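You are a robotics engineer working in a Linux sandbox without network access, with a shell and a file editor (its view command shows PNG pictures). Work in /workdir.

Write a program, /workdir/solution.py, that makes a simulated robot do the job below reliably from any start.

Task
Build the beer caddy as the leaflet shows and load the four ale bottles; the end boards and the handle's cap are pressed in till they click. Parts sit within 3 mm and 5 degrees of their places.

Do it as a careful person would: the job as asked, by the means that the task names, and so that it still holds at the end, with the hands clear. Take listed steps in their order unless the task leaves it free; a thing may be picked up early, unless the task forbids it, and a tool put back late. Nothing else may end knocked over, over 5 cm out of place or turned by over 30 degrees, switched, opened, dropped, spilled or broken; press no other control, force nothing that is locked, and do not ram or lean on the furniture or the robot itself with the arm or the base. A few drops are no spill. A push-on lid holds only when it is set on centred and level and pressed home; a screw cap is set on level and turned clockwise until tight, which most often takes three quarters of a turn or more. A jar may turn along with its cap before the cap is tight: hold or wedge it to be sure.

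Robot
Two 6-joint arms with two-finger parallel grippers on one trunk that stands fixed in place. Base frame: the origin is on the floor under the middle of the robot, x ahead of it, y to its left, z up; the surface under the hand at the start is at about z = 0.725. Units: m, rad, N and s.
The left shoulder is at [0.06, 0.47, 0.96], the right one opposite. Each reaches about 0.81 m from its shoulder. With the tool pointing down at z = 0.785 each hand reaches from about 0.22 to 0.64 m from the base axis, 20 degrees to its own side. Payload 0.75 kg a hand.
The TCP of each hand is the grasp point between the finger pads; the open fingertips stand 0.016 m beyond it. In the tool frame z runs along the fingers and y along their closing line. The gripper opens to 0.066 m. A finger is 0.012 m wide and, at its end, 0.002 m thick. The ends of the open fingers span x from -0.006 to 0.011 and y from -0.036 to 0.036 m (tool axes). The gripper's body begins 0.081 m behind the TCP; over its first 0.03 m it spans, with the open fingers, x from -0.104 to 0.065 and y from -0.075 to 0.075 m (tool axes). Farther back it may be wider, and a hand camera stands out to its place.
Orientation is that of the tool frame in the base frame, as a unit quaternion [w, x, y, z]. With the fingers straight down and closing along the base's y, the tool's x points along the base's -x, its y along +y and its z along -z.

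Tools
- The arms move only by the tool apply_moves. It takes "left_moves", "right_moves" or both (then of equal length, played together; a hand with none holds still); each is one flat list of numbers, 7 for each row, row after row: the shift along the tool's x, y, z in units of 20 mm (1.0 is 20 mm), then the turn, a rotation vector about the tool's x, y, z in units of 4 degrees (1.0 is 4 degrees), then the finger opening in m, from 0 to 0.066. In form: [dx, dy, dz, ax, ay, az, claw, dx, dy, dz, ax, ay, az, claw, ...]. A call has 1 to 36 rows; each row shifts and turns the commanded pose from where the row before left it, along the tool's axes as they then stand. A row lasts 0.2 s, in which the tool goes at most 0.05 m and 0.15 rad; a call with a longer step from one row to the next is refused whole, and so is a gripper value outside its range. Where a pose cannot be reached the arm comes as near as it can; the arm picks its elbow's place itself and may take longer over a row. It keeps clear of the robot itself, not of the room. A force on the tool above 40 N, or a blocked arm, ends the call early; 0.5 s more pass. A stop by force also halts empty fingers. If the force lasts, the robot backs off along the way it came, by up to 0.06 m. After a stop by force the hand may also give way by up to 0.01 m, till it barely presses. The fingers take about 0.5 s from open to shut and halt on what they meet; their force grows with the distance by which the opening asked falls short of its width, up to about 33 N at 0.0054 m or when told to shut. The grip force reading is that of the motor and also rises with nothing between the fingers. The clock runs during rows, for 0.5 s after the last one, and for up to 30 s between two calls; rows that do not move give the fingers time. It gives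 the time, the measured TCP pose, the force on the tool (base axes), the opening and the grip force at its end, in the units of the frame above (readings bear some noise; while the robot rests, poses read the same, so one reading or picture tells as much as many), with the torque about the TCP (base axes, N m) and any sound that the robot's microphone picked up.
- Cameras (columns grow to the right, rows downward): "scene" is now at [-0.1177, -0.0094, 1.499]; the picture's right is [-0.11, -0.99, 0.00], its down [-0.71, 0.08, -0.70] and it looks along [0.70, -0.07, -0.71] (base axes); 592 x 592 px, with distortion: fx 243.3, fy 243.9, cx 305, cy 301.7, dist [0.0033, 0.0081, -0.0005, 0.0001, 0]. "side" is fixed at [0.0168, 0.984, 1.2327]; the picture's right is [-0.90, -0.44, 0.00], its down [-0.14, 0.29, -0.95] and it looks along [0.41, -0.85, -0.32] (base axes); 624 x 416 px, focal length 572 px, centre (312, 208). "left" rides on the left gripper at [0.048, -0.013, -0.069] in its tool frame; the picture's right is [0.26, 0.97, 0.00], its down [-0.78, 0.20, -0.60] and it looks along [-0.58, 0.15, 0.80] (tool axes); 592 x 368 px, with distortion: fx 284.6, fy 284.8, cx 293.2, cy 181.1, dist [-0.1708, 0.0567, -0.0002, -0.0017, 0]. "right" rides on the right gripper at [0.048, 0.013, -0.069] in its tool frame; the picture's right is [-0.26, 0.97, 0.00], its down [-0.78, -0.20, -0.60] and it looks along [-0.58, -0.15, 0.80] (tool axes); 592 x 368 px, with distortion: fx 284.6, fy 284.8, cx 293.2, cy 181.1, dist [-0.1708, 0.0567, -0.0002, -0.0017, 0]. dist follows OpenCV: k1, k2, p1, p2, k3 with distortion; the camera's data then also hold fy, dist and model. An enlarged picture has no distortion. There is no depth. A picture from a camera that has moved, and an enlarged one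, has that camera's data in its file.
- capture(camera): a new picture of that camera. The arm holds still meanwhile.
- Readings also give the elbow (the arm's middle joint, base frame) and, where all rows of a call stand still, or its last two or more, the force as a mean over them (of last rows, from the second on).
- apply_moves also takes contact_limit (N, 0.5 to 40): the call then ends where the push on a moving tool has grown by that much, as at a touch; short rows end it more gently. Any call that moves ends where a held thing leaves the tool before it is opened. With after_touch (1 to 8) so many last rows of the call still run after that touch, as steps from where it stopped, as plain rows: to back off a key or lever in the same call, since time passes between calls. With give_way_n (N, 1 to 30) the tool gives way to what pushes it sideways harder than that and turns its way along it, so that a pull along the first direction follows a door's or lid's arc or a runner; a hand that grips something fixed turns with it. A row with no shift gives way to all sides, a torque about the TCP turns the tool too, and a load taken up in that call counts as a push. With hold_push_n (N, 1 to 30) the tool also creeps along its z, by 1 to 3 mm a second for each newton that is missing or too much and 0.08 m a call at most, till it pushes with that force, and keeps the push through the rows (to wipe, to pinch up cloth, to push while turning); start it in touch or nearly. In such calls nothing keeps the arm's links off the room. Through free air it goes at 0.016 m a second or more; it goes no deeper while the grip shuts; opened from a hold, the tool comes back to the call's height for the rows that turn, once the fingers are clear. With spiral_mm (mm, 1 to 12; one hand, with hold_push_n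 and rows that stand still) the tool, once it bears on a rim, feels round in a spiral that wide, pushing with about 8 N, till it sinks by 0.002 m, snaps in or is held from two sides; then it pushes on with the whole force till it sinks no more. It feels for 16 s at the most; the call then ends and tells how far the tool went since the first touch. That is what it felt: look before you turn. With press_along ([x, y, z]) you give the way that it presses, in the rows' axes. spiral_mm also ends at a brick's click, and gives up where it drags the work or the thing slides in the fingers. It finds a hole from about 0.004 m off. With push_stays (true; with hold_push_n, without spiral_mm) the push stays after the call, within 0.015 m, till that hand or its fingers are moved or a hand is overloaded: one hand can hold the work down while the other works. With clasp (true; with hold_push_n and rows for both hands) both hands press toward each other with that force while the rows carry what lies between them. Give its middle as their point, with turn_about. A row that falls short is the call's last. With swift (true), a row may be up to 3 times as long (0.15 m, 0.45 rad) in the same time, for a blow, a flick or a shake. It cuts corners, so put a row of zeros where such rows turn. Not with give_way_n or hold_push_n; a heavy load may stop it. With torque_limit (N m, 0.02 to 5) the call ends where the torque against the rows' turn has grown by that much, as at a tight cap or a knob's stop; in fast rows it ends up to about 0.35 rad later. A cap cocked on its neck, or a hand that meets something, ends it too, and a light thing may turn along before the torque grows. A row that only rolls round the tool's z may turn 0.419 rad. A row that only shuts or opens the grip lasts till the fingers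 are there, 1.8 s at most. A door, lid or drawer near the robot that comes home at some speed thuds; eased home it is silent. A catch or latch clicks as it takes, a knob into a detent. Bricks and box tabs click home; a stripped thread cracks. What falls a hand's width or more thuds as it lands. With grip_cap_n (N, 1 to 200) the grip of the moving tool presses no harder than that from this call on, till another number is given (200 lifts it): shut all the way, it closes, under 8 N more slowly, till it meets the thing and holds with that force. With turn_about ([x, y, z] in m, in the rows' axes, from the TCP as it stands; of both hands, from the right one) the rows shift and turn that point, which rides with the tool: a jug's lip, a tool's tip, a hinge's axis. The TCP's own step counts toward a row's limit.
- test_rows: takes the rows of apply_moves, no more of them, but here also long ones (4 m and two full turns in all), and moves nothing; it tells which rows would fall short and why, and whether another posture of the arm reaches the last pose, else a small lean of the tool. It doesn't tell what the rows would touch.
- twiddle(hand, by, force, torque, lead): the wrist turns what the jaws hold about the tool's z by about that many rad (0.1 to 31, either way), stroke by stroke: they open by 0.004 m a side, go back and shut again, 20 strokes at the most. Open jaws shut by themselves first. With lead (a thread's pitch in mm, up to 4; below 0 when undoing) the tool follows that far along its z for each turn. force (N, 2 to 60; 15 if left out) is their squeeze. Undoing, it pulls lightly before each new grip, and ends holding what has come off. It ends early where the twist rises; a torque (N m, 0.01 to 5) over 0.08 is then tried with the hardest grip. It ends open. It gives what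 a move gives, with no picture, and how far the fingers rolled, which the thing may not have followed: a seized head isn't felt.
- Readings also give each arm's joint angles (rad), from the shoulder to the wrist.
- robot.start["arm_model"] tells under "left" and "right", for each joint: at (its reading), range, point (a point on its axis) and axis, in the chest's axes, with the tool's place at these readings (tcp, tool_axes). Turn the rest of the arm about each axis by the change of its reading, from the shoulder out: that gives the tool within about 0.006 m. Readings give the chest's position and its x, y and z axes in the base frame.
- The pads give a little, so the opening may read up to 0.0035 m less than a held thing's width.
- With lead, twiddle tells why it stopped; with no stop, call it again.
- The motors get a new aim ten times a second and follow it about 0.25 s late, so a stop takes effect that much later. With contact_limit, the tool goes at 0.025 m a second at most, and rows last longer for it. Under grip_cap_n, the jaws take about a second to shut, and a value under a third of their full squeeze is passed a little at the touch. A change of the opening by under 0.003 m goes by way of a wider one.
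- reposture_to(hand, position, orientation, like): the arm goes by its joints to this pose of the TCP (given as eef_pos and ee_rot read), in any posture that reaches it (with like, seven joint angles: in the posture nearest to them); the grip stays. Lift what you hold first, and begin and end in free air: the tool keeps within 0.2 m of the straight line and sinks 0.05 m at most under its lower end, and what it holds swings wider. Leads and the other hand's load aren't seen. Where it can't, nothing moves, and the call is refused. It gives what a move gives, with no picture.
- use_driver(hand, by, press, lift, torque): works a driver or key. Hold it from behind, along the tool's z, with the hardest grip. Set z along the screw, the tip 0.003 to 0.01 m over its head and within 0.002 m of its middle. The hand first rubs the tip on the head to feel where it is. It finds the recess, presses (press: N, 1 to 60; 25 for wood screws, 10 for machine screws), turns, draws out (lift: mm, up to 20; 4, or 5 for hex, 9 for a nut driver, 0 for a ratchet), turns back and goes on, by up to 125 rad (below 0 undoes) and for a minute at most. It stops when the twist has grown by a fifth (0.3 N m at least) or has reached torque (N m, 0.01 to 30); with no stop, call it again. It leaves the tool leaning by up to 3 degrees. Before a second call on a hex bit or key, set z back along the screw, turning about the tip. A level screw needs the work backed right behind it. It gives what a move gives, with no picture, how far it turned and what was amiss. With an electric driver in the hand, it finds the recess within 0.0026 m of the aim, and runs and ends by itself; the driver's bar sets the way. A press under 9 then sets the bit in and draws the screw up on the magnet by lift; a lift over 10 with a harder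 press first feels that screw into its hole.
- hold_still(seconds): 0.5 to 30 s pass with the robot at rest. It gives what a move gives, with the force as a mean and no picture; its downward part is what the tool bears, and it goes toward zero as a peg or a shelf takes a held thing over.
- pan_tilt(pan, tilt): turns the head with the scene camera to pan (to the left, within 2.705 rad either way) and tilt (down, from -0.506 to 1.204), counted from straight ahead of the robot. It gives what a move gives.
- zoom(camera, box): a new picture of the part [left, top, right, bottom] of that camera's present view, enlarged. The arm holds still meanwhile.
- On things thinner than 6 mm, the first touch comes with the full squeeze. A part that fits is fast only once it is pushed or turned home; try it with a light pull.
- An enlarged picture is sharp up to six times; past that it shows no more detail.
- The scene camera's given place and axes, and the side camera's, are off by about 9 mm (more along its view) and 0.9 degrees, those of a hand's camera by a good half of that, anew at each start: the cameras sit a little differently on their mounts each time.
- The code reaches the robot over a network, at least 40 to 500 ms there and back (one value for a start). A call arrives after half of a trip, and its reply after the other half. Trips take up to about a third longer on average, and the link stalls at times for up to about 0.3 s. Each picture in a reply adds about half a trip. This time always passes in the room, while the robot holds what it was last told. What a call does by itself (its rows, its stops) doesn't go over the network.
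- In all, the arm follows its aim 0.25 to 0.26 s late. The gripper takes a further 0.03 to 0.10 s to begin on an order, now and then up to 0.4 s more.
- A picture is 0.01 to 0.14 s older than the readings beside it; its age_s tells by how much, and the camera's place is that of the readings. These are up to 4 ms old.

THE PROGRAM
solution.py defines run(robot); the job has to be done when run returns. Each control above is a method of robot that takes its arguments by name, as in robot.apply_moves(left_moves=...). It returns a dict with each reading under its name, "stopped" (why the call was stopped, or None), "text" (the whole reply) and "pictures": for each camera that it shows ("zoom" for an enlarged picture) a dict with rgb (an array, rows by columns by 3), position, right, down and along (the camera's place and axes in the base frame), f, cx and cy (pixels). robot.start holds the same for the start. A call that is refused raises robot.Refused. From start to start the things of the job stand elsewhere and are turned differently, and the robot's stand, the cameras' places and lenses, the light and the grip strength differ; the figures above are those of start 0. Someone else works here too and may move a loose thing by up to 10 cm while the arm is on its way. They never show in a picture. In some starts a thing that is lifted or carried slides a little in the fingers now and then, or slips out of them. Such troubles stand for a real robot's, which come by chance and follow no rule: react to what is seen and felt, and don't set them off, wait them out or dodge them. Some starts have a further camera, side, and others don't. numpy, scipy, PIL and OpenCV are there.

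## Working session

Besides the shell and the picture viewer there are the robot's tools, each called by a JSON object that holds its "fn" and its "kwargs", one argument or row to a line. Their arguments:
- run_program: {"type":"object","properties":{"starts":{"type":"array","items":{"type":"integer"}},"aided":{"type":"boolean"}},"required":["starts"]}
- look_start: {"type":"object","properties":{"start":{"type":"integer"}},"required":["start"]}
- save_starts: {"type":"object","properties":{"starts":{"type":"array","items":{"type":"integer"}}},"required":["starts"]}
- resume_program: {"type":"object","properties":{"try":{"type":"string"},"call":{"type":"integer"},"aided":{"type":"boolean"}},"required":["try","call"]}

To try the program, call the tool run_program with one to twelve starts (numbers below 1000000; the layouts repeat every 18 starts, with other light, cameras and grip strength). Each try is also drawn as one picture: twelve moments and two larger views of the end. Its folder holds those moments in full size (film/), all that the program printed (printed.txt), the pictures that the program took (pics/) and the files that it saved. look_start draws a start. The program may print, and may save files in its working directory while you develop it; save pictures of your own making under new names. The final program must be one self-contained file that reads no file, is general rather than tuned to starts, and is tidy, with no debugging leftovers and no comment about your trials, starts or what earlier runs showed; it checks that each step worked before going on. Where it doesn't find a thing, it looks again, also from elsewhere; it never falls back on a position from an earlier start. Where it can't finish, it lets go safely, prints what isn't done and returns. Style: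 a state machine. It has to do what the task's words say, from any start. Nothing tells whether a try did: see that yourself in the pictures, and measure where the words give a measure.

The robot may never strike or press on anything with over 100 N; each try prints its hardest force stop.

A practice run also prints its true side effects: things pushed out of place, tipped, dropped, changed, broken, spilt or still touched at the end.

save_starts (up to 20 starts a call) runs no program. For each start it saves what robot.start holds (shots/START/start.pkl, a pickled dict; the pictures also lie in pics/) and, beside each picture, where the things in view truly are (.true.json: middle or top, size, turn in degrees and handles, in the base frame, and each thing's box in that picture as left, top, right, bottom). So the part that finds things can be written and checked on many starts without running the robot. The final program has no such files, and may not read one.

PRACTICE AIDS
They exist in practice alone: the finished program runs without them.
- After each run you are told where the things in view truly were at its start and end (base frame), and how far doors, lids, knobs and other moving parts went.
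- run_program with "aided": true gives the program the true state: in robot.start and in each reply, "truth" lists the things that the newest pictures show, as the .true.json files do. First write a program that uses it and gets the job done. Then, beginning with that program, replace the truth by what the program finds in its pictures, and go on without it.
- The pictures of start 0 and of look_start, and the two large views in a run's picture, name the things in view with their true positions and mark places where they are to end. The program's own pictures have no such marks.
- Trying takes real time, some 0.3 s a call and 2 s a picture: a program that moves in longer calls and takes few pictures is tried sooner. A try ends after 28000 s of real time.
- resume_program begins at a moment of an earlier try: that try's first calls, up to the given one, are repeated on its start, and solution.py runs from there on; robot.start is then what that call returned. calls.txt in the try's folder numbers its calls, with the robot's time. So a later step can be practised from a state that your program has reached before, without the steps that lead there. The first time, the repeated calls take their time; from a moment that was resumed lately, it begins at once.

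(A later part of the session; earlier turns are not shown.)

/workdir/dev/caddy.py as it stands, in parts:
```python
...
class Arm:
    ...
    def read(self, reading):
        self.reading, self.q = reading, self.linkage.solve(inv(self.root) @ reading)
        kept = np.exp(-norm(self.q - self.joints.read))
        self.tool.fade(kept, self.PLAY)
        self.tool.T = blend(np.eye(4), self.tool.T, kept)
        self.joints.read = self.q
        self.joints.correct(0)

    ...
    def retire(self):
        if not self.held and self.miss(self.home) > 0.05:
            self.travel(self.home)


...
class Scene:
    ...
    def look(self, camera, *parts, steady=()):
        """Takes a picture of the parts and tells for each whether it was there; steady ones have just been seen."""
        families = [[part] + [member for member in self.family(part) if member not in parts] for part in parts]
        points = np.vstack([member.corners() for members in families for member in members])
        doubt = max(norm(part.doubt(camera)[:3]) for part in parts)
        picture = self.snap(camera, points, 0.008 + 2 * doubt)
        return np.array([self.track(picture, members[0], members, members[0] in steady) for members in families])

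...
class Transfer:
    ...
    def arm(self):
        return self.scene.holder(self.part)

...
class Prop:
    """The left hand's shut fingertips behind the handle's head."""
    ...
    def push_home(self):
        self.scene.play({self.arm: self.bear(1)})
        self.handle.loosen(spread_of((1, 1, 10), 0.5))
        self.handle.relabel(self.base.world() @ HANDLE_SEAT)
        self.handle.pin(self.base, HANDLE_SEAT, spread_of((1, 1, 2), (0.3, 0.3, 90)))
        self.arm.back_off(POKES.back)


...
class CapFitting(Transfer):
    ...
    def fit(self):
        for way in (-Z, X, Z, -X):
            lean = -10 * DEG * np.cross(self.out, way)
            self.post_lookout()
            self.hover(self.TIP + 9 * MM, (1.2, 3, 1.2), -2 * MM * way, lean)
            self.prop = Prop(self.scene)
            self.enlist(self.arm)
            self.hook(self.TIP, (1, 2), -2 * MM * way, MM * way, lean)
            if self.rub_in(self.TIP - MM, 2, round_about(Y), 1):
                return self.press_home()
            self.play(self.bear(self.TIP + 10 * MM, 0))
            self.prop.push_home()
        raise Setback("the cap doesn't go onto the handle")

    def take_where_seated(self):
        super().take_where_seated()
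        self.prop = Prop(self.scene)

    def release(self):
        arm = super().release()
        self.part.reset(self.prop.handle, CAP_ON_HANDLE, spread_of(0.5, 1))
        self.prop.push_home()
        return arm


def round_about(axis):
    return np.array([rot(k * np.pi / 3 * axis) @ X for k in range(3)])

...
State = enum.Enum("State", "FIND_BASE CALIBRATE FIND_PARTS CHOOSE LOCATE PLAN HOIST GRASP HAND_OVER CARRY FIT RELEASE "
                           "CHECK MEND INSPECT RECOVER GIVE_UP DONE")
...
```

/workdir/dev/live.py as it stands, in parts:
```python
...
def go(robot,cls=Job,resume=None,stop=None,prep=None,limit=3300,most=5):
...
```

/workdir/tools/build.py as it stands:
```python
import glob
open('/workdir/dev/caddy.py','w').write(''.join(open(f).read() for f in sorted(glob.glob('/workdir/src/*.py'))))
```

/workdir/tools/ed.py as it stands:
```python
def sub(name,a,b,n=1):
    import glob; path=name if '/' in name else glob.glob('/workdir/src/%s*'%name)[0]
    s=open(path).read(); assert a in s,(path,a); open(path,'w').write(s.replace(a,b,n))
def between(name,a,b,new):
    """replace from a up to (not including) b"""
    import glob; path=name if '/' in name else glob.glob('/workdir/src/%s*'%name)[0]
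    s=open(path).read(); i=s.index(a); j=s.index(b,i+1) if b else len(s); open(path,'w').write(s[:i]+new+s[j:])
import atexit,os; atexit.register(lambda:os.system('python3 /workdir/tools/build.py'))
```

```bash
cd /workdir/tools; cat > /tmp/e1.py <<'E'
from ed import *
sub('j','''        self.prop.push_home()
        return arm


def round_about''','''        self.prop.push_home()
        return arm

    def check(self, arm):
        """Pressing may slide the caddy, so after the fresh view the handle is pushed up to its stop once more."""
        seated = super().check(arm)
        if seated:
            with contextlib.suppress(Setback):
                arm.retire()
                self.prop = Prop(self.scene)
                self.scene.look(self.prop.arm.camera, self.host, steady=[self.host])
                self.prop.push_home()
        return seated


def round_about''')
E
PYTHONPATH=. python3 /tmp/e1.py; cd ..; awk 'length>120' dev/caddy.py
cat > solution.py <<'E'
import sys; sys.path.insert(0,'/workdir/dev')
from live import *
def run(robot): go(robot, resume=('049_start139',421), stop=lambda J: J.state is State.CHOOSE)
E
```

```text
(no output)
```

{"fn": "resume_program", "kwargs": {
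  "try": "049_start139",
  "call": 421
}}

```text
start 139: the program ran to its end; ended at 941 s after 9 calls; force stops 0; side effects: none; picture: runs/055_start139/film.png
truly, at the start (base frame, m): caddy base middle [0.483, -0.089, 0.736], turned -91.0 degrees; caddy slat middle [0.447, 0.15, 0.753], turned -90.0 degrees; caddy slat middle [0.492, 0.15, 0.753], turned -90.0 degrees; caddy handle middle [0.392, 0.145, 0.751], turned 0.0 degrees; ale bottle middle [0.46, -0.272, 0.828], turned -5.0 degrees; ale bottle middle [0.438, -0.362, 0.828], turned -123.0 degrees; ale bottle middle [0.564, -0.258, 0.828], turned -57.0 degrees; ale bottle middle [0.611, -0.395, 0.828], turned -89.0 degrees; caddy end board middle [0.539, 0.15, 0.837], turned 0.0 degrees; caddy end board middle [0.589, 0.15, 0.837], turned 0.0 degrees; handle end cap middle [0.341, -0.033, 0.734], turned -72.0 degrees; parts rack middle [0.487, 0.15, 0.745], turned -90.0 degrees; whole butter stick middle [0.39, 0.35, 0.747], turned -90.0 degrees; butter board middle [0.39, 0.395, 0.728], turned -90.0 degrees; mill hopper middle [0.44, -0.475, 0.752], turned -90.0 degrees; microwave dish middle [0.49, 0.395, 0.748], turned -90.0 degrees
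truly, at the end (base frame, m): caddy base middle [0.413, -0.077, 0.736], turned -90.0 degrees; caddy slat middle [0.492, -0.077, 0.807], turned -90.0 degrees; caddy slat middle [0.334, -0.077, 0.807], turned -90.0 degrees; caddy handle middle [0.413, -0.076, 0.918], turned 0.0 degrees; ale bottle middle [0.46, -0.272, 0.828], turned -5.0 degrees; ale bottle middle [0.438, -0.362, 0.828], turned -123.0 degrees; ale bottle middle [0.564, -0.258, 0.828], turned -57.0 degrees; ale bottle middle [0.611, -0.395, 0.828], turned -89.0 degrees; caddy end board middle [0.413, -0.159, 0.838], turned -90.0 degrees; caddy end board middle [0.413, 0.005, 0.838], turned 90.0 degrees; handle end cap middle [0.413, -0.176, 0.918], turned 0.0 degrees; parts rack middle [0.492, 0.149, 0.745], turned -89.0 degrees; whole butter stick middle [0.39, 0.35, 0.747], turned -90.0 degrees; mill hopper middle [0.44, -0.475, 0.752], turned -90.0 degrees; mill spindle middle [0.565, -0.48, 0.791], turned -90.0 degrees; butter board middle [0.39, 0.395, 0.728], turned -90.0 degrees
CHOOSE 7
```

```bash
cd /workdir; cat runs/055_start139/log.txt; ls runs/055_start139/pics | tail; cut -c1-200 runs/055_start139/calls.txt | tail -12
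```

```text
CHECK call 421 t 0 cpu 1 the handle's cap 
      see 423 right base ok 0.94/1024/z3 moved 2.3 mm 0.0 deg
      see 423 right cap ok 0.77/107/z2 moved 1.5 mm 0.2 deg
  seated? [ 1.3  0.9 -0.7  0.1  0.2  0. ]
      see 428 left base ok 0.73/153/z4 0.72/145/z3 moved 1.7 mm 0.1 deg
CHOOSE call 430 t 941 cpu 2 the handle's cap 
END CHOOSE call 430 t 941 cpu 2 finished 7
473_zoom.json
473_zoom.png
479_zoom.json
479_zoom.png
419 905.1 s apply_moves
420 907.0 s apply_moves
421 909.8 s apply_moves
422 916.5 s apply_moves
423 916.6 s zoom
424 924.7 s apply_moves
425 926.5 s apply_moves
426 931.1 s apply_moves
427 935.2 s apply_moves
428 935.3 s zoom
429 938.5 s apply_moves
430 941.2 s apply_moves
```

```bash
cd /workdir; cp dev/caddy.py solution.py; cp dev/caddy.py /tmp/sol_B.py; python3 -c "import ast;ast.parse(open('solution.py').read())"; echo ok
```

```text
ok
```

View /workdir/runs/055_start139/pics/479_zoom.png

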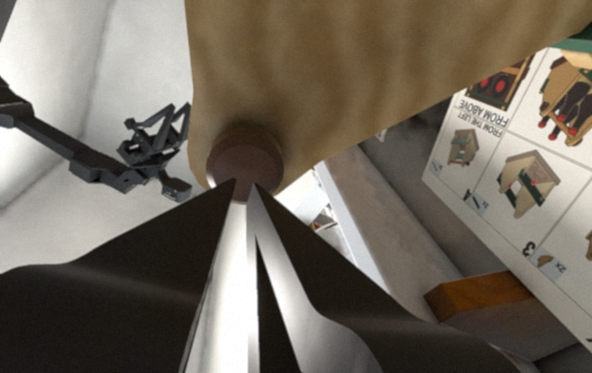

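{"fn": "run_program", "kwargs": {
  "starts": [172,173,174,175,176,177,178,179,180,181,182,183]
}}

```text
start 172: the program ran to its end; ended at 1483 s after 628 calls; force stops 0; side effects: none; picture: runs/056_start172/film.png
truly, at the start (base frame, m): caddy base middle [0.471, 0.022, 0.736], turned -88.0 degrees; caddy slat middle [0.385, 0.242, 0.753], turned -88.0 degrees; caddy slat middle [0.43, 0.243, 0.753], turned -88.0 degrees; caddy handle middle [0.33, 0.235, 0.751], turned 2.0 degrees; ale bottle middle [0.319, -0.083, 0.828], turned -7.0 degrees; ale bottle middle [0.428, -0.274, 0.828], turned 172.0 degrees; ale bottle middle [0.394, -0.167, 0.828], turned 179.0 degrees; ale bottle middle [0.494, -0.14, 0.828], turned -176.0 degrees; caddy end board middle [0.477, 0.244, 0.837], turned 2.0 degrees; caddy end board middle [0.527, 0.246, 0.837], turned 2.0 degrees; handle end cap middle [0.321, -0.244, 0.734], turned -6.0 degrees; parts rack middle [0.425, 0.243, 0.745], turned -88.0 degrees; mill hopper middle [0.39, -0.375, 0.752], turned -90.0 degrees; mill spindle middle [0.515, -0.38, 0.791], turned -90.0 degrees; spindle rest middle [0.515, -0.38, 0.733], turned -90.0 degrees; leaflet middle [0.682, 0.029, 0.829], turned -90.0 degrees
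truly, at the end (base frame, m): caddy base middle [0.361, 0.001, 0.736], turned -90.0 degrees; caddy slat middle [0.44, 0.001, 0.807], turned -90.0 degrees; caddy slat middle [0.281, 0.001, 0.807], turned -90.0 degrees; caddy handle middle [0.361, 0.001, 0.918], turned 0.0 degrees; ale bottle middle [0.319, -0.035, 0.836], turned 7.0 degrees; ale bottle middle [0.402, 0.035, 0.836], turned -114.0 degrees; ale bottle middle [0.4, -0.035, 0.836], turned -167.0 degrees; ale bottle middle [0.319, 0.035, 0.836], turned -117.0 degrees; caddy end board middle [0.36, -0.081, 0.838], turned 90.0 degrees; caddy end board middle [0.361, 0.083, 0.838], turned 90.0 degrees; handle end cap middle [0.36, -0.099, 0.918], turned 180.0 degrees; mill hopper middle [0.39, -0.375, 0.752], turned -90.0 degrees; whole butter stick middle [0.34, 0.45, 0.747], turned -90.0 degrees; mill spindle middle [0.515, -0.38, 0.791], turned -90.0 degrees; mill drawer middle [0.378, -0.47, 0.746], turned -90.0 degrees; butter board middle [0.34, 0.495, 0.728], turned -90.0 degrees
The caddy is built and loaded.

start 173: the program ran to its end; ended at 1700 s after 803 calls; force stops 0; side effects: none; picture: runs/056_start173/film.png
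truly, at the start (base frame, m): caddy base middle [0.515, 0.065, 0.736], turned -90.0 degrees; caddy slat middle [0.43, 0.295, 0.753], turned -87.0 degrees; caddy slat middle [0.475, 0.297, 0.753], turned -87.0 degrees; caddy handle middle [0.376, 0.287, 0.751], turned 3.0 degrees; ale bottle middle [0.401, -0.096, 0.828], turned 81.0 degrees; ale bottle middle [0.565, -0.191, 0.828], turned -89.0 degrees; ale bottle middle [0.57, -0.088, 0.828], turned 78.0 degrees; ale bottle middle [0.42, -0.239, 0.828], turned -75.0 degrees; caddy end board middle [0.522, 0.3, 0.837], turned 3.0 degrees; caddy end board middle [0.572, 0.303, 0.837], turned 3.0 degrees; handle end cap middle [0.469, -0.108, 0.734], turned -173.0 degrees; mill hopper middle [0.44, -0.325, 0.752], turned -90.0 degrees; parts rack middle [0.47, 0.297, 0.745], turned -87.0 degrees; mill spindle middle [0.565, -0.33, 0.791], turned -90.0 degrees; spindle rest middle [0.565, -0.33, 0.733], turned -90.0 degrees; mill drawer middle [0.428, -0.42, 0.746], turned -90.0 degrees
truly, at the end (base frame, m): caddy base middle [0.413, 0.046, 0.736], turned -88.0 degrees; caddy slat middle [0.492, 0.048, 0.807], turned -88.0 degrees; caddy slat middle [0.334, 0.043, 0.807], turned -88.0 degrees; caddy handle middle [0.413, 0.046, 0.918], turned 2.0 degrees; ale bottle middle [0.454, 0.011, 0.836], turned 129.0 degrees; ale bottle middle [0.372, 0.009, 0.836], turned -74.0 degrees; ale bottle middle [0.371, 0.08, 0.836], turned 94.0 degrees; ale bottle middle [0.452, 0.083, 0.836], turned 15.0 degrees; caddy end board middle [0.415, -0.036, 0.838], turned 91.0 degrees; caddy end board middle [0.411, 0.128, 0.838], turned 92.0 degrees; handle end cap middle [0.416, -0.054, 0.918], turned 2.0 degrees; mill hopper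 middle [0.44, -0.325, 0.752], turned -90.0 degrees; whole butter stick middle [0.39, 0.5, 0.747], turned -90.0 degrees; mill drawer middle [0.428, -0.42, 0.746], turned -90.0 degrees; mill spindle middle [0.565, -0.33, 0.791], turned -90.0 degrees; butter board middle [0.39, 0.545, 0.728], turned -90.0 degrees
FIT: the bottle doesn't go into its pocket
The caddy is built and loaded.

start 174: the program ran to its end; ended at 1915 s after 825 calls; force stops 0; side effects: none; picture: runs/056_start174/film.png
truly, at the start (base frame, m): caddy base middle [0.477, -0.053, 0.736], turned -94.0 degrees; caddy slat middle [0.382, 0.191, 0.753], turned -86.0 degrees; caddy slat middle [0.427, 0.194, 0.753], turned -86.0 degrees; caddy handle middle [0.327, 0.182, 0.751], turned 4.0 degrees; ale bottle middle [0.489, -0.211, 0.828], turned 178.0 degrees; ale bottle middle [0.368, -0.239, 0.828], turned -167.0 degrees; ale bottle middle [0.309, -0.114, 0.828], turned 149.0 degrees; ale bottle middle [0.582, -0.345, 0.828], turned -163.0 degrees; caddy end board middle [0.474, 0.197, 0.837], turned 4.0 degrees; caddy end board middle [0.524, 0.2, 0.837], turned 4.0 degrees; handle end cap middle [0.353, -0.328, 0.734], turned -139.0 degrees; parts rack middle [0.422, 0.193, 0.745], turned -86.0 degrees; mill hopper middle [0.39, -0.425, 0.752], turned -90.0 degrees; mill spindle middle [0.515, -0.43, 0.791], turned -90.0 degrees; steel mixing bowl middle [0.75, -0.22, 1.112], turned 90.0 degrees; spindle rest middle [0.515, -0.43, 0.733], turned -90.0 degrees
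truly, at the end (base frame, m): caddy base middle [0.36, -0.033, 0.736], turned -91.0 degrees; caddy slat middle [0.439, -0.034, 0.807], turned -91.0 degrees; caddy slat middle [0.281, -0.03, 0.807], turned -91.0 degrees; caddy handle middle [0.36, -0.032, 0.918], turned -1.0 degrees; ale bottle middle [0.402, 0.0, 0.836], turned -140.0 degrees; ale bottle middle [0.319, 0.002, 0.836], turned -139.0 degrees; ale bottle middle [0.399, -0.068, 0.836], turned 118.0 degrees; ale bottle middle [0.317, -0.068, 0.836], turned -134.0 degrees; caddy end board middle [0.358, -0.115, 0.838], turned -91.0 degrees; caddy end board middle [0.362, 0.049, 0.838], turned 89.0 degrees; handle end cap middle [0.358, -0.132, 0.918], turned 179.0 degrees; whole butter stick middle [0.34, 0.4, 0.747], turned -90.0 degrees; mill hopper middle [0.39, -0.425, 0.752], turned -90.0 degrees; mill spindle middle [0.515, -0.43, 0.791], turned -90.0 degrees; butter board middle [0.34, 0.445, 0.728], turned -90.0 degrees; microwave dish middle [0.44, 0.445, 0.748], turned -90.0 degrees
FIT: the left arm can't get there
PLAN: there is no way to move the slat
PLAN: there is no way to move the slat
The caddy is built and loaded.

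start 175: the program ran to its end; ended at 1379 s after 650 calls; force stops 0; side effects: none; picture: runs/056_start175/film.png
truly, at the start (base frame, m): caddy base middle [0.483, -0.089, 0.736], turned -91.0 degrees; caddy slat middle [0.447, 0.15, 0.753], turned -90.0 degrees; caddy slat middle [0.492, 0.15, 0.753], turned -90.0 degrees; caddy handle middle [0.392, 0.145, 0.751], turned 0.0 degrees; ale bottle middle [0.46, -0.272, 0.828], turned -5.0 degrees; ale bottle middle [0.438, -0.362, 0.828], turned -123.0 degrees; ale bottle middle [0.564, -0.258, 0.828], turned -57.0 degrees; ale bottle middle [0.611, -0.395, 0.828], turned -89.0 degrees; caddy end board middle [0.539, 0.15, 0.837], turned 0.0 degrees; caddy end board middle [0.589, 0.15, 0.837], turned 0.0 degrees; handle end cap middle [0.341, -0.033, 0.734], turned -72.0 degrees; parts rack middle [0.487, 0.15, 0.745], turned -90.0 degrees; mill hopper middle [0.44, -0.475, 0.752], turned -90.0 degrees; whole butter stick middle [0.39, 0.35, 0.747], turned -90.0 degrees; mill spindle middle [0.565, -0.48, 0.791], turned -90.0 degrees; leaflet middle [0.729, -0.089, 0.83], turned -87.0 degrees
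truly, at the end (base frame, m): caddy base middle [0.407, -0.077, 0.736], turned -91.0 degrees; caddy slat middle [0.486, -0.079, 0.807], turned -91.0 degrees; caddy slat middle [0.328, -0.075, 0.807], turned -91.0 degrees; caddy handle middle [0.407, -0.076, 0.918], turned -1.0 degrees; ale bottle middle [0.448, -0.044, 0.836], turned 38.0 degrees; ale bottle middle [0.446, -0.114, 0.836], turned -94.0 degrees; ale bottle middle [0.366, -0.041, 0.836], turned -29.0 degrees; ale bottle middle [0.365, -0.111, 0.836], turned -76.0 degrees; caddy end board middle [0.405, -0.159, 0.838], turned -91.0 degrees; caddy end board middle [0.409, 0.005, 0.838], turned 89.0 degrees; handle end cap middle [0.404, -0.176, 0.918], turned -1.0 degrees; whole butter stick middle [0.39, 0.35, 0.747], turned -90.0 degrees; half butter stick middle [0.39, 0.472, 0.747], turned -90.0 degrees; mill hopper middle [0.44, -0.475, 0.752], turned -90.0 degrees; butter board middle [0.39, 0.395, 0.728], turned -90.0 degrees; microwave dish middle [0.49, 0.395, 0.748], turned -90.0 degrees
GRASP: stopped in row 11 (left hand): the held thing left the tool; the commanded pose is now the measured one
GRASP: the fingers slid along the bottle
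The caddy is built and loaded.

start 176: the program ran to its end; ended at 1540 s after 747 calls; force stops 0; side effects: none; picture: runs/056_start176/film.png
truly, at the start (base frame, m): caddy base middle [0.563, -0.087, 0.736], turned -91.0 degrees; caddy slat middle [0.479, 0.146, 0.753], turned -95.0 degrees; caddy slat middle [0.523, 0.142, 0.753], turned -95.0 degrees; caddy handle middle [0.423, 0.145, 0.751], turned -5.0 degrees; ale bottle middle [0.51, -0.246, 0.828], turned 161.0 degrees; ale bottle middle [0.445, -0.347, 0.828], turned 6.0 degrees; ale bottle middle [0.607, -0.264, 0.828], turned -73.0 degrees; ale bottle middle [0.638, -0.386, 0.828], turned 7.0 degrees; caddy end board middle [0.57, 0.138, 0.837], turned -5.0 degrees; caddy end board middle [0.62, 0.134, 0.837], turned -5.0 degrees; handle end cap middle [0.424, -0.042, 0.734], turned -113.0 degrees; parts rack middle [0.518, 0.143, 0.745], turned -95.0 degrees; whole butter stick middle [0.44, 0.35, 0.747], turned -90.0 degrees; butter board middle [0.44, 0.395, 0.728], turned -90.0 degrees; mill drawer middle [0.478, -0.57, 0.746], turned -90.0 degrees; microwave dish middle [0.54, 0.395, 0.748], turned -90.0 degrees
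truly, at the end (base frame, m): caddy base middle [0.462, -0.082, 0.736], turned -91.0 degrees; caddy slat middle [0.542, -0.084, 0.807], turned -91.0 degrees; caddy slat middle [0.383, -0.08, 0.807], turned -91.0 degrees; caddy handle middle [0.463, -0.081, 0.918], turned -1.0 degrees; ale bottle middle [0.421, -0.047, 0.836], turned 84.0 degrees; ale bottle middle [0.503, -0.048, 0.836], turned 110.0 degrees; ale bottle middle [0.502, -0.118, 0.836], turned -59.0 degrees; ale bottle middle [0.42, -0.116, 0.836], turned 22.0 degrees; caddy end board middle [0.461, -0.164, 0.838], turned -91.0 degrees; caddy end board middle [0.464, 0.0, 0.838], turned 89.0 degrees; handle end cap middle [0.461, -0.181, 0.918], turned -1.0 degrees; whole butter stick middle [0.44, 0.35, 0.747], turned -90.0 degrees; half butter stick middle [0.44, 0.472, 0.747], turned -90.0 degrees; butter board middle [0.44, 0.395, 0.728], turned -90.0 degrees; mill hopper middle [0.49, -0.475, 0.752], turned -90.0 degrees; microwave dish middle [0.54, 0.395, 0.748], turned -90.0 degrees
The caddy is built and loaded.

start 177: the program ran to its end; ended at 1912 s after 797 calls; force stops 0; side effects: none; picture: runs/056_start177/film.png
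truly, at the start (base frame, m): caddy base middle [0.529, 0.062, 0.736], turned -92.0 degrees; caddy slat middle [0.444, 0.294, 0.753], turned -89.0 degrees; caddy slat middle [0.489, 0.295, 0.753], turned -89.0 degrees; caddy handle middle [0.389, 0.287, 0.751], turned 1.0 degrees; ale bottle middle [0.453, -0.203, 0.828], turned 158.0 degrees; ale bottle middle [0.363, 0.056, 0.828], turned 55.0 degrees; ale bottle middle [0.511, -0.106, 0.828], turned -47.0 degrees; ale bottle middle [0.602, -0.244, 0.828], turned -6.0 degrees; caddy end board middle [0.536, 0.297, 0.837], turned 1.0 degrees; caddy end board middle [0.586, 0.298, 0.837], turned 1.0 degrees; handle end cap middle [0.396, -0.033, 0.734], turned 82.0 degrees; parts rack middle [0.484, 0.295, 0.745], turned -89.0 degrees; salt mill base middle [0.55, -0.545, 0.766], turned -90.0 degrees; whole butter stick middle [0.39, 0.5, 0.747], turned -90.0 degrees; mill drawer middle [0.428, -0.42, 0.746], turned -90.0 degrees; butter board middle [0.39, 0.545, 0.728], turned -90.0 degrees
truly, at the end (base frame, m): caddy base middle [0.412, 0.047, 0.736], turned -92.0 degrees; caddy slat middle [0.491, 0.045, 0.807], turned -92.0 degrees; caddy slat middle [0.333, 0.05, 0.807], turned -92.0 degrees; caddy handle middle [0.412, 0.048, 0.918], turned -2.0 degrees; ale bottle middle [0.455, 0.082, 0.836], turned -130.0 degrees; ale bottle middle [0.371, 0.083, 0.836], turned 39.0 degrees; ale bottle middle [0.453, 0.01, 0.836], turned 0.0 degrees; ale bottle middle [0.37, 0.015, 0.836], turned 8.0 degrees; caddy end board middle [0.409, -0.035, 0.838], turned 88.0 degrees; caddy end board middle [0.414, 0.129, 0.838], turned 88.0 degrees; handle end cap middle [0.409, -0.053, 0.918], turned -2.0 degrees;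 mill hopper middle [0.44, -0.325, 0.752], turned -90.0 degrees; mill drawer middle [0.428, -0.42, 0.746], turned -90.0 degrees; whole butter stick middle [0.39, 0.5, 0.747], turned -90.0 degrees; mill spindle middle [0.565, -0.33, 0.791], turned -90.0 degrees; butter board middle [0.39, 0.545, 0.728], turned -90.0 degrees
CHECK: the handle doesn't sit in its place
GRASP: the handle has moved
The caddy is built and loaded.

start 178: the program ran to its end; ended at 1923 s after 732 calls; force stops 0; side effects: none; picture: runs/056_start178/film.png
truly, at the start (base frame, m): caddy base middle [0.515, 0.115, 0.736], turned -90.0 degrees; caddy slat middle [0.446, 0.359, 0.753], turned -92.0 degrees; caddy slat middle [0.491, 0.357, 0.753], turned -92.0 degrees; caddy handle middle [0.391, 0.355, 0.751], turned -2.0 degrees; ale bottle middle [0.39, -0.179, 0.828], turned -5.0 degrees; ale bottle middle [0.506, -0.066, 0.828], turned 99.0 degrees; ale bottle middle [0.371, 0.167, 0.828], turned 176.0 degrees; ale bottle middle [0.403, -0.088, 0.828], turned 175.0 degrees; caddy end board middle [0.538, 0.356, 0.837], turned -2.0 degrees; caddy end board middle [0.588, 0.355, 0.837], turned -2.0 degrees; handle end cap middle [0.363, 0.015, 0.734], turned -145.0 degrees; parts rack middle [0.486, 0.357, 0.745], turned -92.0 degrees; whole butter stick middle [0.39, 0.55, 0.747], turned -90.0 degrees; egg middle [0.757, 0.498, 1.076], turned 17.0 degrees; side plate middle [0.765, 0.5, 1.06], turned 90.0 degrees; leaflet middle [0.728, 0.144, 0.83], turned -93.0 degrees
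truly, at the end (base frame, m): caddy base middle [0.414, 0.108, 0.736], turned -90.0 degrees; caddy slat middle [0.493, 0.108, 0.807], turned -90.0 degrees; caddy slat middle [0.335, 0.108, 0.807], turned -90.0 degrees; caddy handle middle [0.414, 0.108, 0.918], turned 180.0 degrees; ale bottle middle [0.455, 0.144, 0.836], turned 100.0 degrees; ale bottle middle [0.372, 0.072, 0.836], turned 113.0 degrees; ale bottle middle [0.372, 0.144, 0.836], turned -79.0 degrees; ale bottle middle [0.455, 0.074, 0.836], turned -153.0 degrees; caddy end board middle [0.414, 0.026, 0.838], turned -90.0 degrees; caddy end board middle [0.414, 0.19, 0.838], turned 90.0 degrees; handle end cap middle [0.414, 0.008, 0.918], turned 180.0 degrees; mill drawer middle [0.428, -0.37, 0.746], turned -90.0 degrees; mill hopper middle [0.44, -0.275, 0.752], turned -90.0 degrees; whole butter stick middle [0.39, 0.55, 0.747], turned -90.0 degrees; parts rack middle [0.486, 0.357, 0.745], turned -92.0 degrees; mill spindle middle [0.565, -0.28, 0.791], turned -90.0 degrees
The caddy is built and loaded.

start 179: the program ran to its end; ended at 1494 s after 683 calls; force stops 0; side effects: none; picture: runs/056_start179/film.png
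truly, at the start (base frame, m): caddy base middle [0.411, -0.049, 0.736], turned 85.0 degrees; caddy slat middle [0.341, 0.193, 0.753], turned -94.0 degrees; caddy slat middle [0.386, 0.19, 0.753], turned -94.0 degrees; caddy handle middle [0.286, 0.192, 0.751], turned -4.0 degrees; ale bottle middle [0.362, -0.212, 0.828], turned -97.0 degrees; ale bottle middle [0.299, -0.322, 0.828], turned 89.0 degrees; ale bottle middle [0.468, -0.223, 0.828], turned -75.0 degrees; ale bottle middle [0.471, -0.334, 0.828], turned -84.0 degrees; caddy end board middle [0.433, 0.186, 0.837], turned -4.0 degrees; caddy end board middle [0.483, 0.182, 0.837], turned -4.0 degrees; handle end cap middle [0.248, -0.029, 0.734], turned 56.0 degrees; parts rack middle [0.381, 0.19, 0.745], turned -94.0 degrees; mill spindle middle [0.465, -0.43, 0.791], turned -90.0 degrees; mill hopper middle [0.34, -0.425, 0.752], turned -90.0 degrees; steel mixing bowl middle [0.7, -0.22, 1.112], turned 90.0 degrees; leaflet middle [0.623, -0.068, 0.83], turned -89.0 degrees
truly, at the end (base frame, m): caddy base middle [0.332, -0.032, 0.736], turned 90.0 degrees; caddy slat middle [0.411, -0.032, 0.807], turned -90.0 degrees; caddy slat middle [0.253, -0.031, 0.807], turned -90.0 degrees; caddy handle middle [0.332, -0.032, 0.918], turned 0.0 degrees; ale bottle middle [0.291, 0.002, 0.836], turned -83.0 degrees; ale bottle middle [0.373, 0.002, 0.836], turned 132.0 degrees; ale bottle middle [0.372, -0.068, 0.836], turned -61.0 degrees; ale bottle middle [0.29, -0.068, 0.836], turned -24.0 degrees; caddy end board middle [0.332, -0.114, 0.838], turned -90.0 degrees; caddy end board middle [0.332, 0.05, 0.838], turned 90.0 degrees; handle end cap middle [0.332, -0.132, 0.918], turned 180.0 degrees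; mill spindle middle [0.465, -0.43, 0.791], turned -90.0 degrees; mill hopper middle [0.34, -0.425, 0.752], turned -90.0 degrees; whole butter stick middle [0.29, 0.4, 0.747], turned -90.0 degrees; microwave dish middle [0.39, 0.445, 0.748], turned -90.0 degrees; butter board middle [0.29, 0.445, 0.728], turned -90.0 degrees
GRASP: stopped in row 10 (right hand): the held thing left the tool; the commanded pose is now the measured one
The caddy is built and loaded.

start 180: the program ran to its end; ended at 847 s after 363 calls; force stops 0; side effects: none; picture: runs/056_start180/film.png
truly, at the start (base frame, m): caddy base middle [0.505, -0.047, 0.736], turned -89.0 degrees; caddy slat middle [0.455, 0.195, 0.753], turned -89.0 degrees; caddy slat middle [0.5, 0.195, 0.753], turned -89.0 degrees; caddy handle middle [0.4, 0.189, 0.751], turned 1.0 degrees; ale bottle middle [0.435, -0.204, 0.828], turned -90.0 degrees; ale bottle middle [0.455, -0.314, 0.828], turned -164.0 degrees; ale bottle middle [0.539, -0.199, 0.828], turned -94.0 degrees; ale bottle middle [0.583, -0.294, 0.828], turned -174.0 degrees; caddy end board middle [0.547, 0.196, 0.837], turned 1.0 degrees; caddy end board middle [0.597, 0.197, 0.837], turned 1.0 degrees; handle end cap middle [0.367, -0.261, 0.734], turned 41.0 degrees; salt mill base middle [0.55, -0.645, 0.766], turned -90.0 degrees; mill drawer middle [0.428, -0.52, 0.746], turned -90.0 degrees; parts rack middle [0.495, 0.195, 0.745], turned -89.0 degrees; mill hopper middle [0.44, -0.425, 0.752], turned -90.0 degrees; burr ring middle [0.565, -0.525, 0.735], turned -90.0 degrees
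truly, at the end (base frame, m): caddy base middle [0.412, -0.015, 0.736], turned -89.0 degrees; caddy slat middle [0.433, 0.189, 0.748], turned -89.0 degrees; caddy slat middle [0.499, 0.195, 0.753], turned -89.0 degrees; caddy handle middle [0.399, 0.188, 0.751], turned 1.0 degrees; ale bottle middle [0.435, -0.204, 0.828], turned -90.0 degrees; ale bottle middle [0.455, -0.314, 0.828], turned -164.0 degrees; ale bottle middle [0.539, -0.199, 0.828], turned -94.0 degrees; ale bottle middle [0.583, -0.294, 0.828], turned -174.0 degrees; caddy end board middle [0.414, -0.097, 0.838], turned -89.0 degrees; caddy end board middle [0.41, 0.067, 0.838], turned 91.0 degrees; handle end cap middle [0.367, -0.261, 0.734], turned 41.0 degrees; parts rack middle [0.494, 0.195, 0.745], turned -89.0 degrees; whole butter stick middle [0.39, 0.4, 0.747], turned -90.0 degrees; microwave dish middle [0.49, 0.445, 0.748], turned -90.0 degrees; butter board middle [0.39, 0.445, 0.728], turned -90.0 degrees; microwave dish lid middle [0.595, 0.445, 0.737], turned -90.0 degrees
GRASP: stopped in row 10 (right hand): the held thing left the tool; the commanded pose is now the measured one
FIT: the left arm can't get there
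PLAN: there is no way to move the slat
FIT: the left arm can't get there
FIT: the left arm can't get there
FIT: the left arm can't get there
FIT: the left arm can't get there
GRASP: the slat is no longer seen where it was
PLAN: there is no way to move the slat
Not done: the back slat, the front slat, the handle, the handle's cap, the back left bottle, the back right bottle, the front left bottle, the front right bottle

start 181: the program ran to its end; ended at 1119 s after 535 calls; force stops 0; side effects: none; picture: runs/056_start181/film.png
truly, at the start (base frame, m): caddy base middle [0.474, -0.084, 0.736], turned -90.0 degrees; caddy slat middle [0.383, 0.155, 0.753], turned -88.0 degrees; caddy slat middle [0.428, 0.157, 0.753], turned -88.0 degrees; caddy handle middle [0.328, 0.148, 0.751], turned 2.0 degrees; ale bottle middle [0.353, -0.253, 0.828], turned -178.0 degrees; ale bottle middle [0.358, -0.348, 0.828], turned -57.0 degrees; ale bottle middle [0.529, -0.279, 0.828], turned -72.0 degrees; ale bottle middle [0.481, -0.371, 0.828], turned 110.0 degrees; caddy end board middle [0.475, 0.158, 0.837], turned 2.0 degrees; caddy end board middle [0.525, 0.16, 0.837], turned 2.0 degrees; handle end cap middle [0.316, -0.079, 0.734], turned -142.0 degrees; parts rack middle [0.423, 0.157, 0.745], turned -88.0 degrees; whole butter stick middle [0.34, 0.35, 0.747], turned -90.0 degrees; mill hopper middle [0.39, -0.475, 0.752], turned -90.0 degrees; mill spindle middle [0.515, -0.48, 0.791], turned -90.0 degrees; leaflet middle [0.677, -0.065, 0.83], turned -92.0 degrees
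truly, at the end (base frame, m): caddy base middle [0.363, -0.065, 0.736], turned -90.0 degrees; caddy slat middle [0.442, -0.065, 0.807], turned -90.0 degrees; caddy slat middle [0.284, -0.066, 0.807], turned -90.0 degrees; caddy handle middle [0.363, -0.065, 0.918], turned 0.0 degrees; ale bottle middle [0.548, -0.164, 0.828], turned -149.0 degrees; ale bottle middle [0.358, -0.348, 0.828], turned -57.0 degrees; ale bottle middle [0.529, -0.279, 0.828], turned -72.0 degrees; ale bottle middle [0.481, -0.371, 0.828], turned 110.0 degrees; caddy end board middle [0.363, -0.147, 0.838], turned -89.0 degrees; caddy end board middle [0.362, 0.017, 0.838], turned 90.0 degrees; handle end cap middle [0.295, -0.224, 0.734], turned -8.0 degrees; mill hopper middle [0.39, -0.475, 0.752], turned -90.0 degrees; mill drawer middle [0.378, -0.57, 0.746], turned -90.0 degrees; mill spindle middle [0.515, -0.48, 0.791], turned -90.0 degrees; whole butter stick middle [0.34, 0.35, 0.747], turned -90.0 degrees; spindle rest middle [0.515, -0.48, 0.733], turned -90.0 degrees
GRASP: out of reach
GRASP: out of reach
GRASP: out of reach
GRASP: out of reach
GRASP: out of reach
GRASP: out of reach
GRASP: out of reach
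GRASP: out of reach
Not done: the handle's cap, the back left bottle, the back right bottle, the front left bottle, the front right bottle

start 182: the program ran to its end; ended at 1577 s after 681 calls; force stops 0; side effects: none; picture: runs/056_start182/film.png
truly, at the start (base frame, m): caddy base middle [0.514, -0.048, 0.736], turned -91.0 degrees; caddy slat middle [0.424, 0.2, 0.753], turned -89.0 degrees; caddy slat middle [0.469, 0.2, 0.753], turned -89.0 degrees; caddy handle middle [0.369, 0.193, 0.751], turned 1.0 degrees; ale bottle middle [0.475, -0.204, 0.828], turned -102.0 degrees; ale bottle middle [0.454, -0.312, 0.828], turned 155.0 degrees; ale bottle middle [0.354, -0.067, 0.828], turned 25.0 degrees; ale bottle middle [0.555, -0.314, 0.828], turned -116.0 degrees; caddy end board middle [0.516, 0.201, 0.837], turned 1.0 degrees; caddy end board middle [0.566, 0.202, 0.837], turned 1.0 degrees; handle end cap middle [0.379, -0.216, 0.734], turned 154.0 degrees; parts rack middle [0.464, 0.2, 0.745], turned -89.0 degrees; whole butter stick middle [0.39, 0.4, 0.747], turned -90.0 degrees; butter board middle [0.39, 0.445, 0.728], turned -90.0 degrees; microwave dish middle [0.49, 0.445, 0.748], turned -90.0 degrees; mill hopper middle [0.44, -0.425, 0.752], turned -90.0 degrees
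truly, at the end (base frame, m): caddy base middle [0.408, -0.02, 0.736], turned -92.0 degrees; caddy slat middle [0.487, -0.024, 0.807], turned -92.0 degrees; caddy slat middle [0.329, -0.017, 0.807], turned -93.0 degrees; caddy handle middle [0.408, -0.02, 0.918], turned -2.0 degrees; ale bottle middle [0.451, 0.014, 0.836], turned -58.0 degrees; ale bottle middle [0.447, -0.058, 0.836], turned -162.0 degrees; ale bottle middle [0.364, -0.054, 0.836], turned -6.0 degrees; ale bottle middle [0.368, 0.016, 0.836], turned -58.0 degrees; caddy end board middle [0.405, -0.102, 0.838], turned -93.0 degrees; caddy end board middle [0.412, 0.062, 0.838], turned 88.0 degrees; handle end cap middle [0.404, -0.12, 0.918], turned -2.0 degrees; whole butter stick middle [0.39, 0.4, 0.747], turned -90.0 degrees; mill hopper middle [0.44, -0.425, 0.752], turned -90.0 degrees; butter board middle [0.39, 0.445, 0.728], turned -90.0 degrees; half butter stick middle [0.39, 0.522, 0.747], turned -90.0 degrees; mill drawer middle [0.428, -0.52, 0.746], turned -90.0 degrees
FIND_PARTS: a bottle isn't found
The caddy is built and loaded.

start 183: the program ran to its end; ended at 1308 s after 601 calls; force stops 0; side effects: none; picture: runs/056_start183/film.png
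truly, at the start (base frame, m): caddy base middle [0.448, 0.015, 0.736], turned -84.0 degrees; caddy slat middle [0.414, 0.254, 0.753], turned -90.0 degrees; caddy slat middle [0.459, 0.253, 0.753], turned -90.0 degrees; caddy handle middle [0.359, 0.249, 0.751], turned 0.0 degrees; ale bottle middle [0.431, -0.189, 0.828], turned -144.0 degrees; ale bottle middle [0.378, -0.288, 0.828], turned 157.0 degrees; ale bottle middle [0.515, -0.294, 0.828], turned 174.0 degrees; ale bottle middle [0.315, -0.154, 0.828], turned -143.0 degrees; caddy end board middle [0.506, 0.253, 0.837], turned 0.0 degrees; caddy end board middle [0.556, 0.253, 0.837], turned 0.0 degrees; handle end cap middle [0.294, -0.305, 0.734], turned -7.0 degrees; parts rack middle [0.454, 0.253, 0.745], turned -90.0 degrees; mill hopper middle [0.39, -0.375, 0.752], turned -90.0 degrees; mill spindle middle [0.515, -0.38, 0.791], turned -90.0 degrees; spindle rest middle [0.515, -0.38, 0.733], turned -90.0 degrees; whole butter stick middle [0.34, 0.45, 0.747], turned -90.0 degrees
truly, at the end (base frame, m): caddy base middle [0.358, 0.004, 0.736], turned -91.0 degrees; caddy slat middle [0.437, 0.004, 0.807], turned -91.0 degrees; caddy slat middle [0.279, 0.005, 0.807], turned -90.0 degrees; caddy handle middle [0.358, 0.005, 0.918], turned -1.0 degrees; ale bottle middle [0.398, -0.032, 0.836], turned -115.0 degrees; ale bottle middle [0.399, 0.04, 0.836], turned -114.0 degrees; ale bottle middle [0.316, -0.031, 0.836], turned -141.0 degrees; ale bottle middle [0.317, 0.038, 0.836], turned -99.0 degrees; caddy end board middle [0.358, -0.078, 0.838], turned 90.0 degrees; caddy end board middle [0.359, 0.086, 0.838], turned 90.0 degrees; handle end cap middle [0.357, -0.095, 0.918], turned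 -1.0 degrees; mill hopper middle [0.39, -0.375, 0.752], turned -90.0 degrees; whole butter stick middle [0.34, 0.45, 0.747], turned -90.0 degrees; mill drawer middle [0.378, -0.47, 0.746], turned -90.0 degrees; mill spindle middle [0.515, -0.38, 0.791], turned -90.0 degrees; butter board middle [0.34, 0.495, 0.728], turned -90.0 degrees
The caddy is built and loaded.
```

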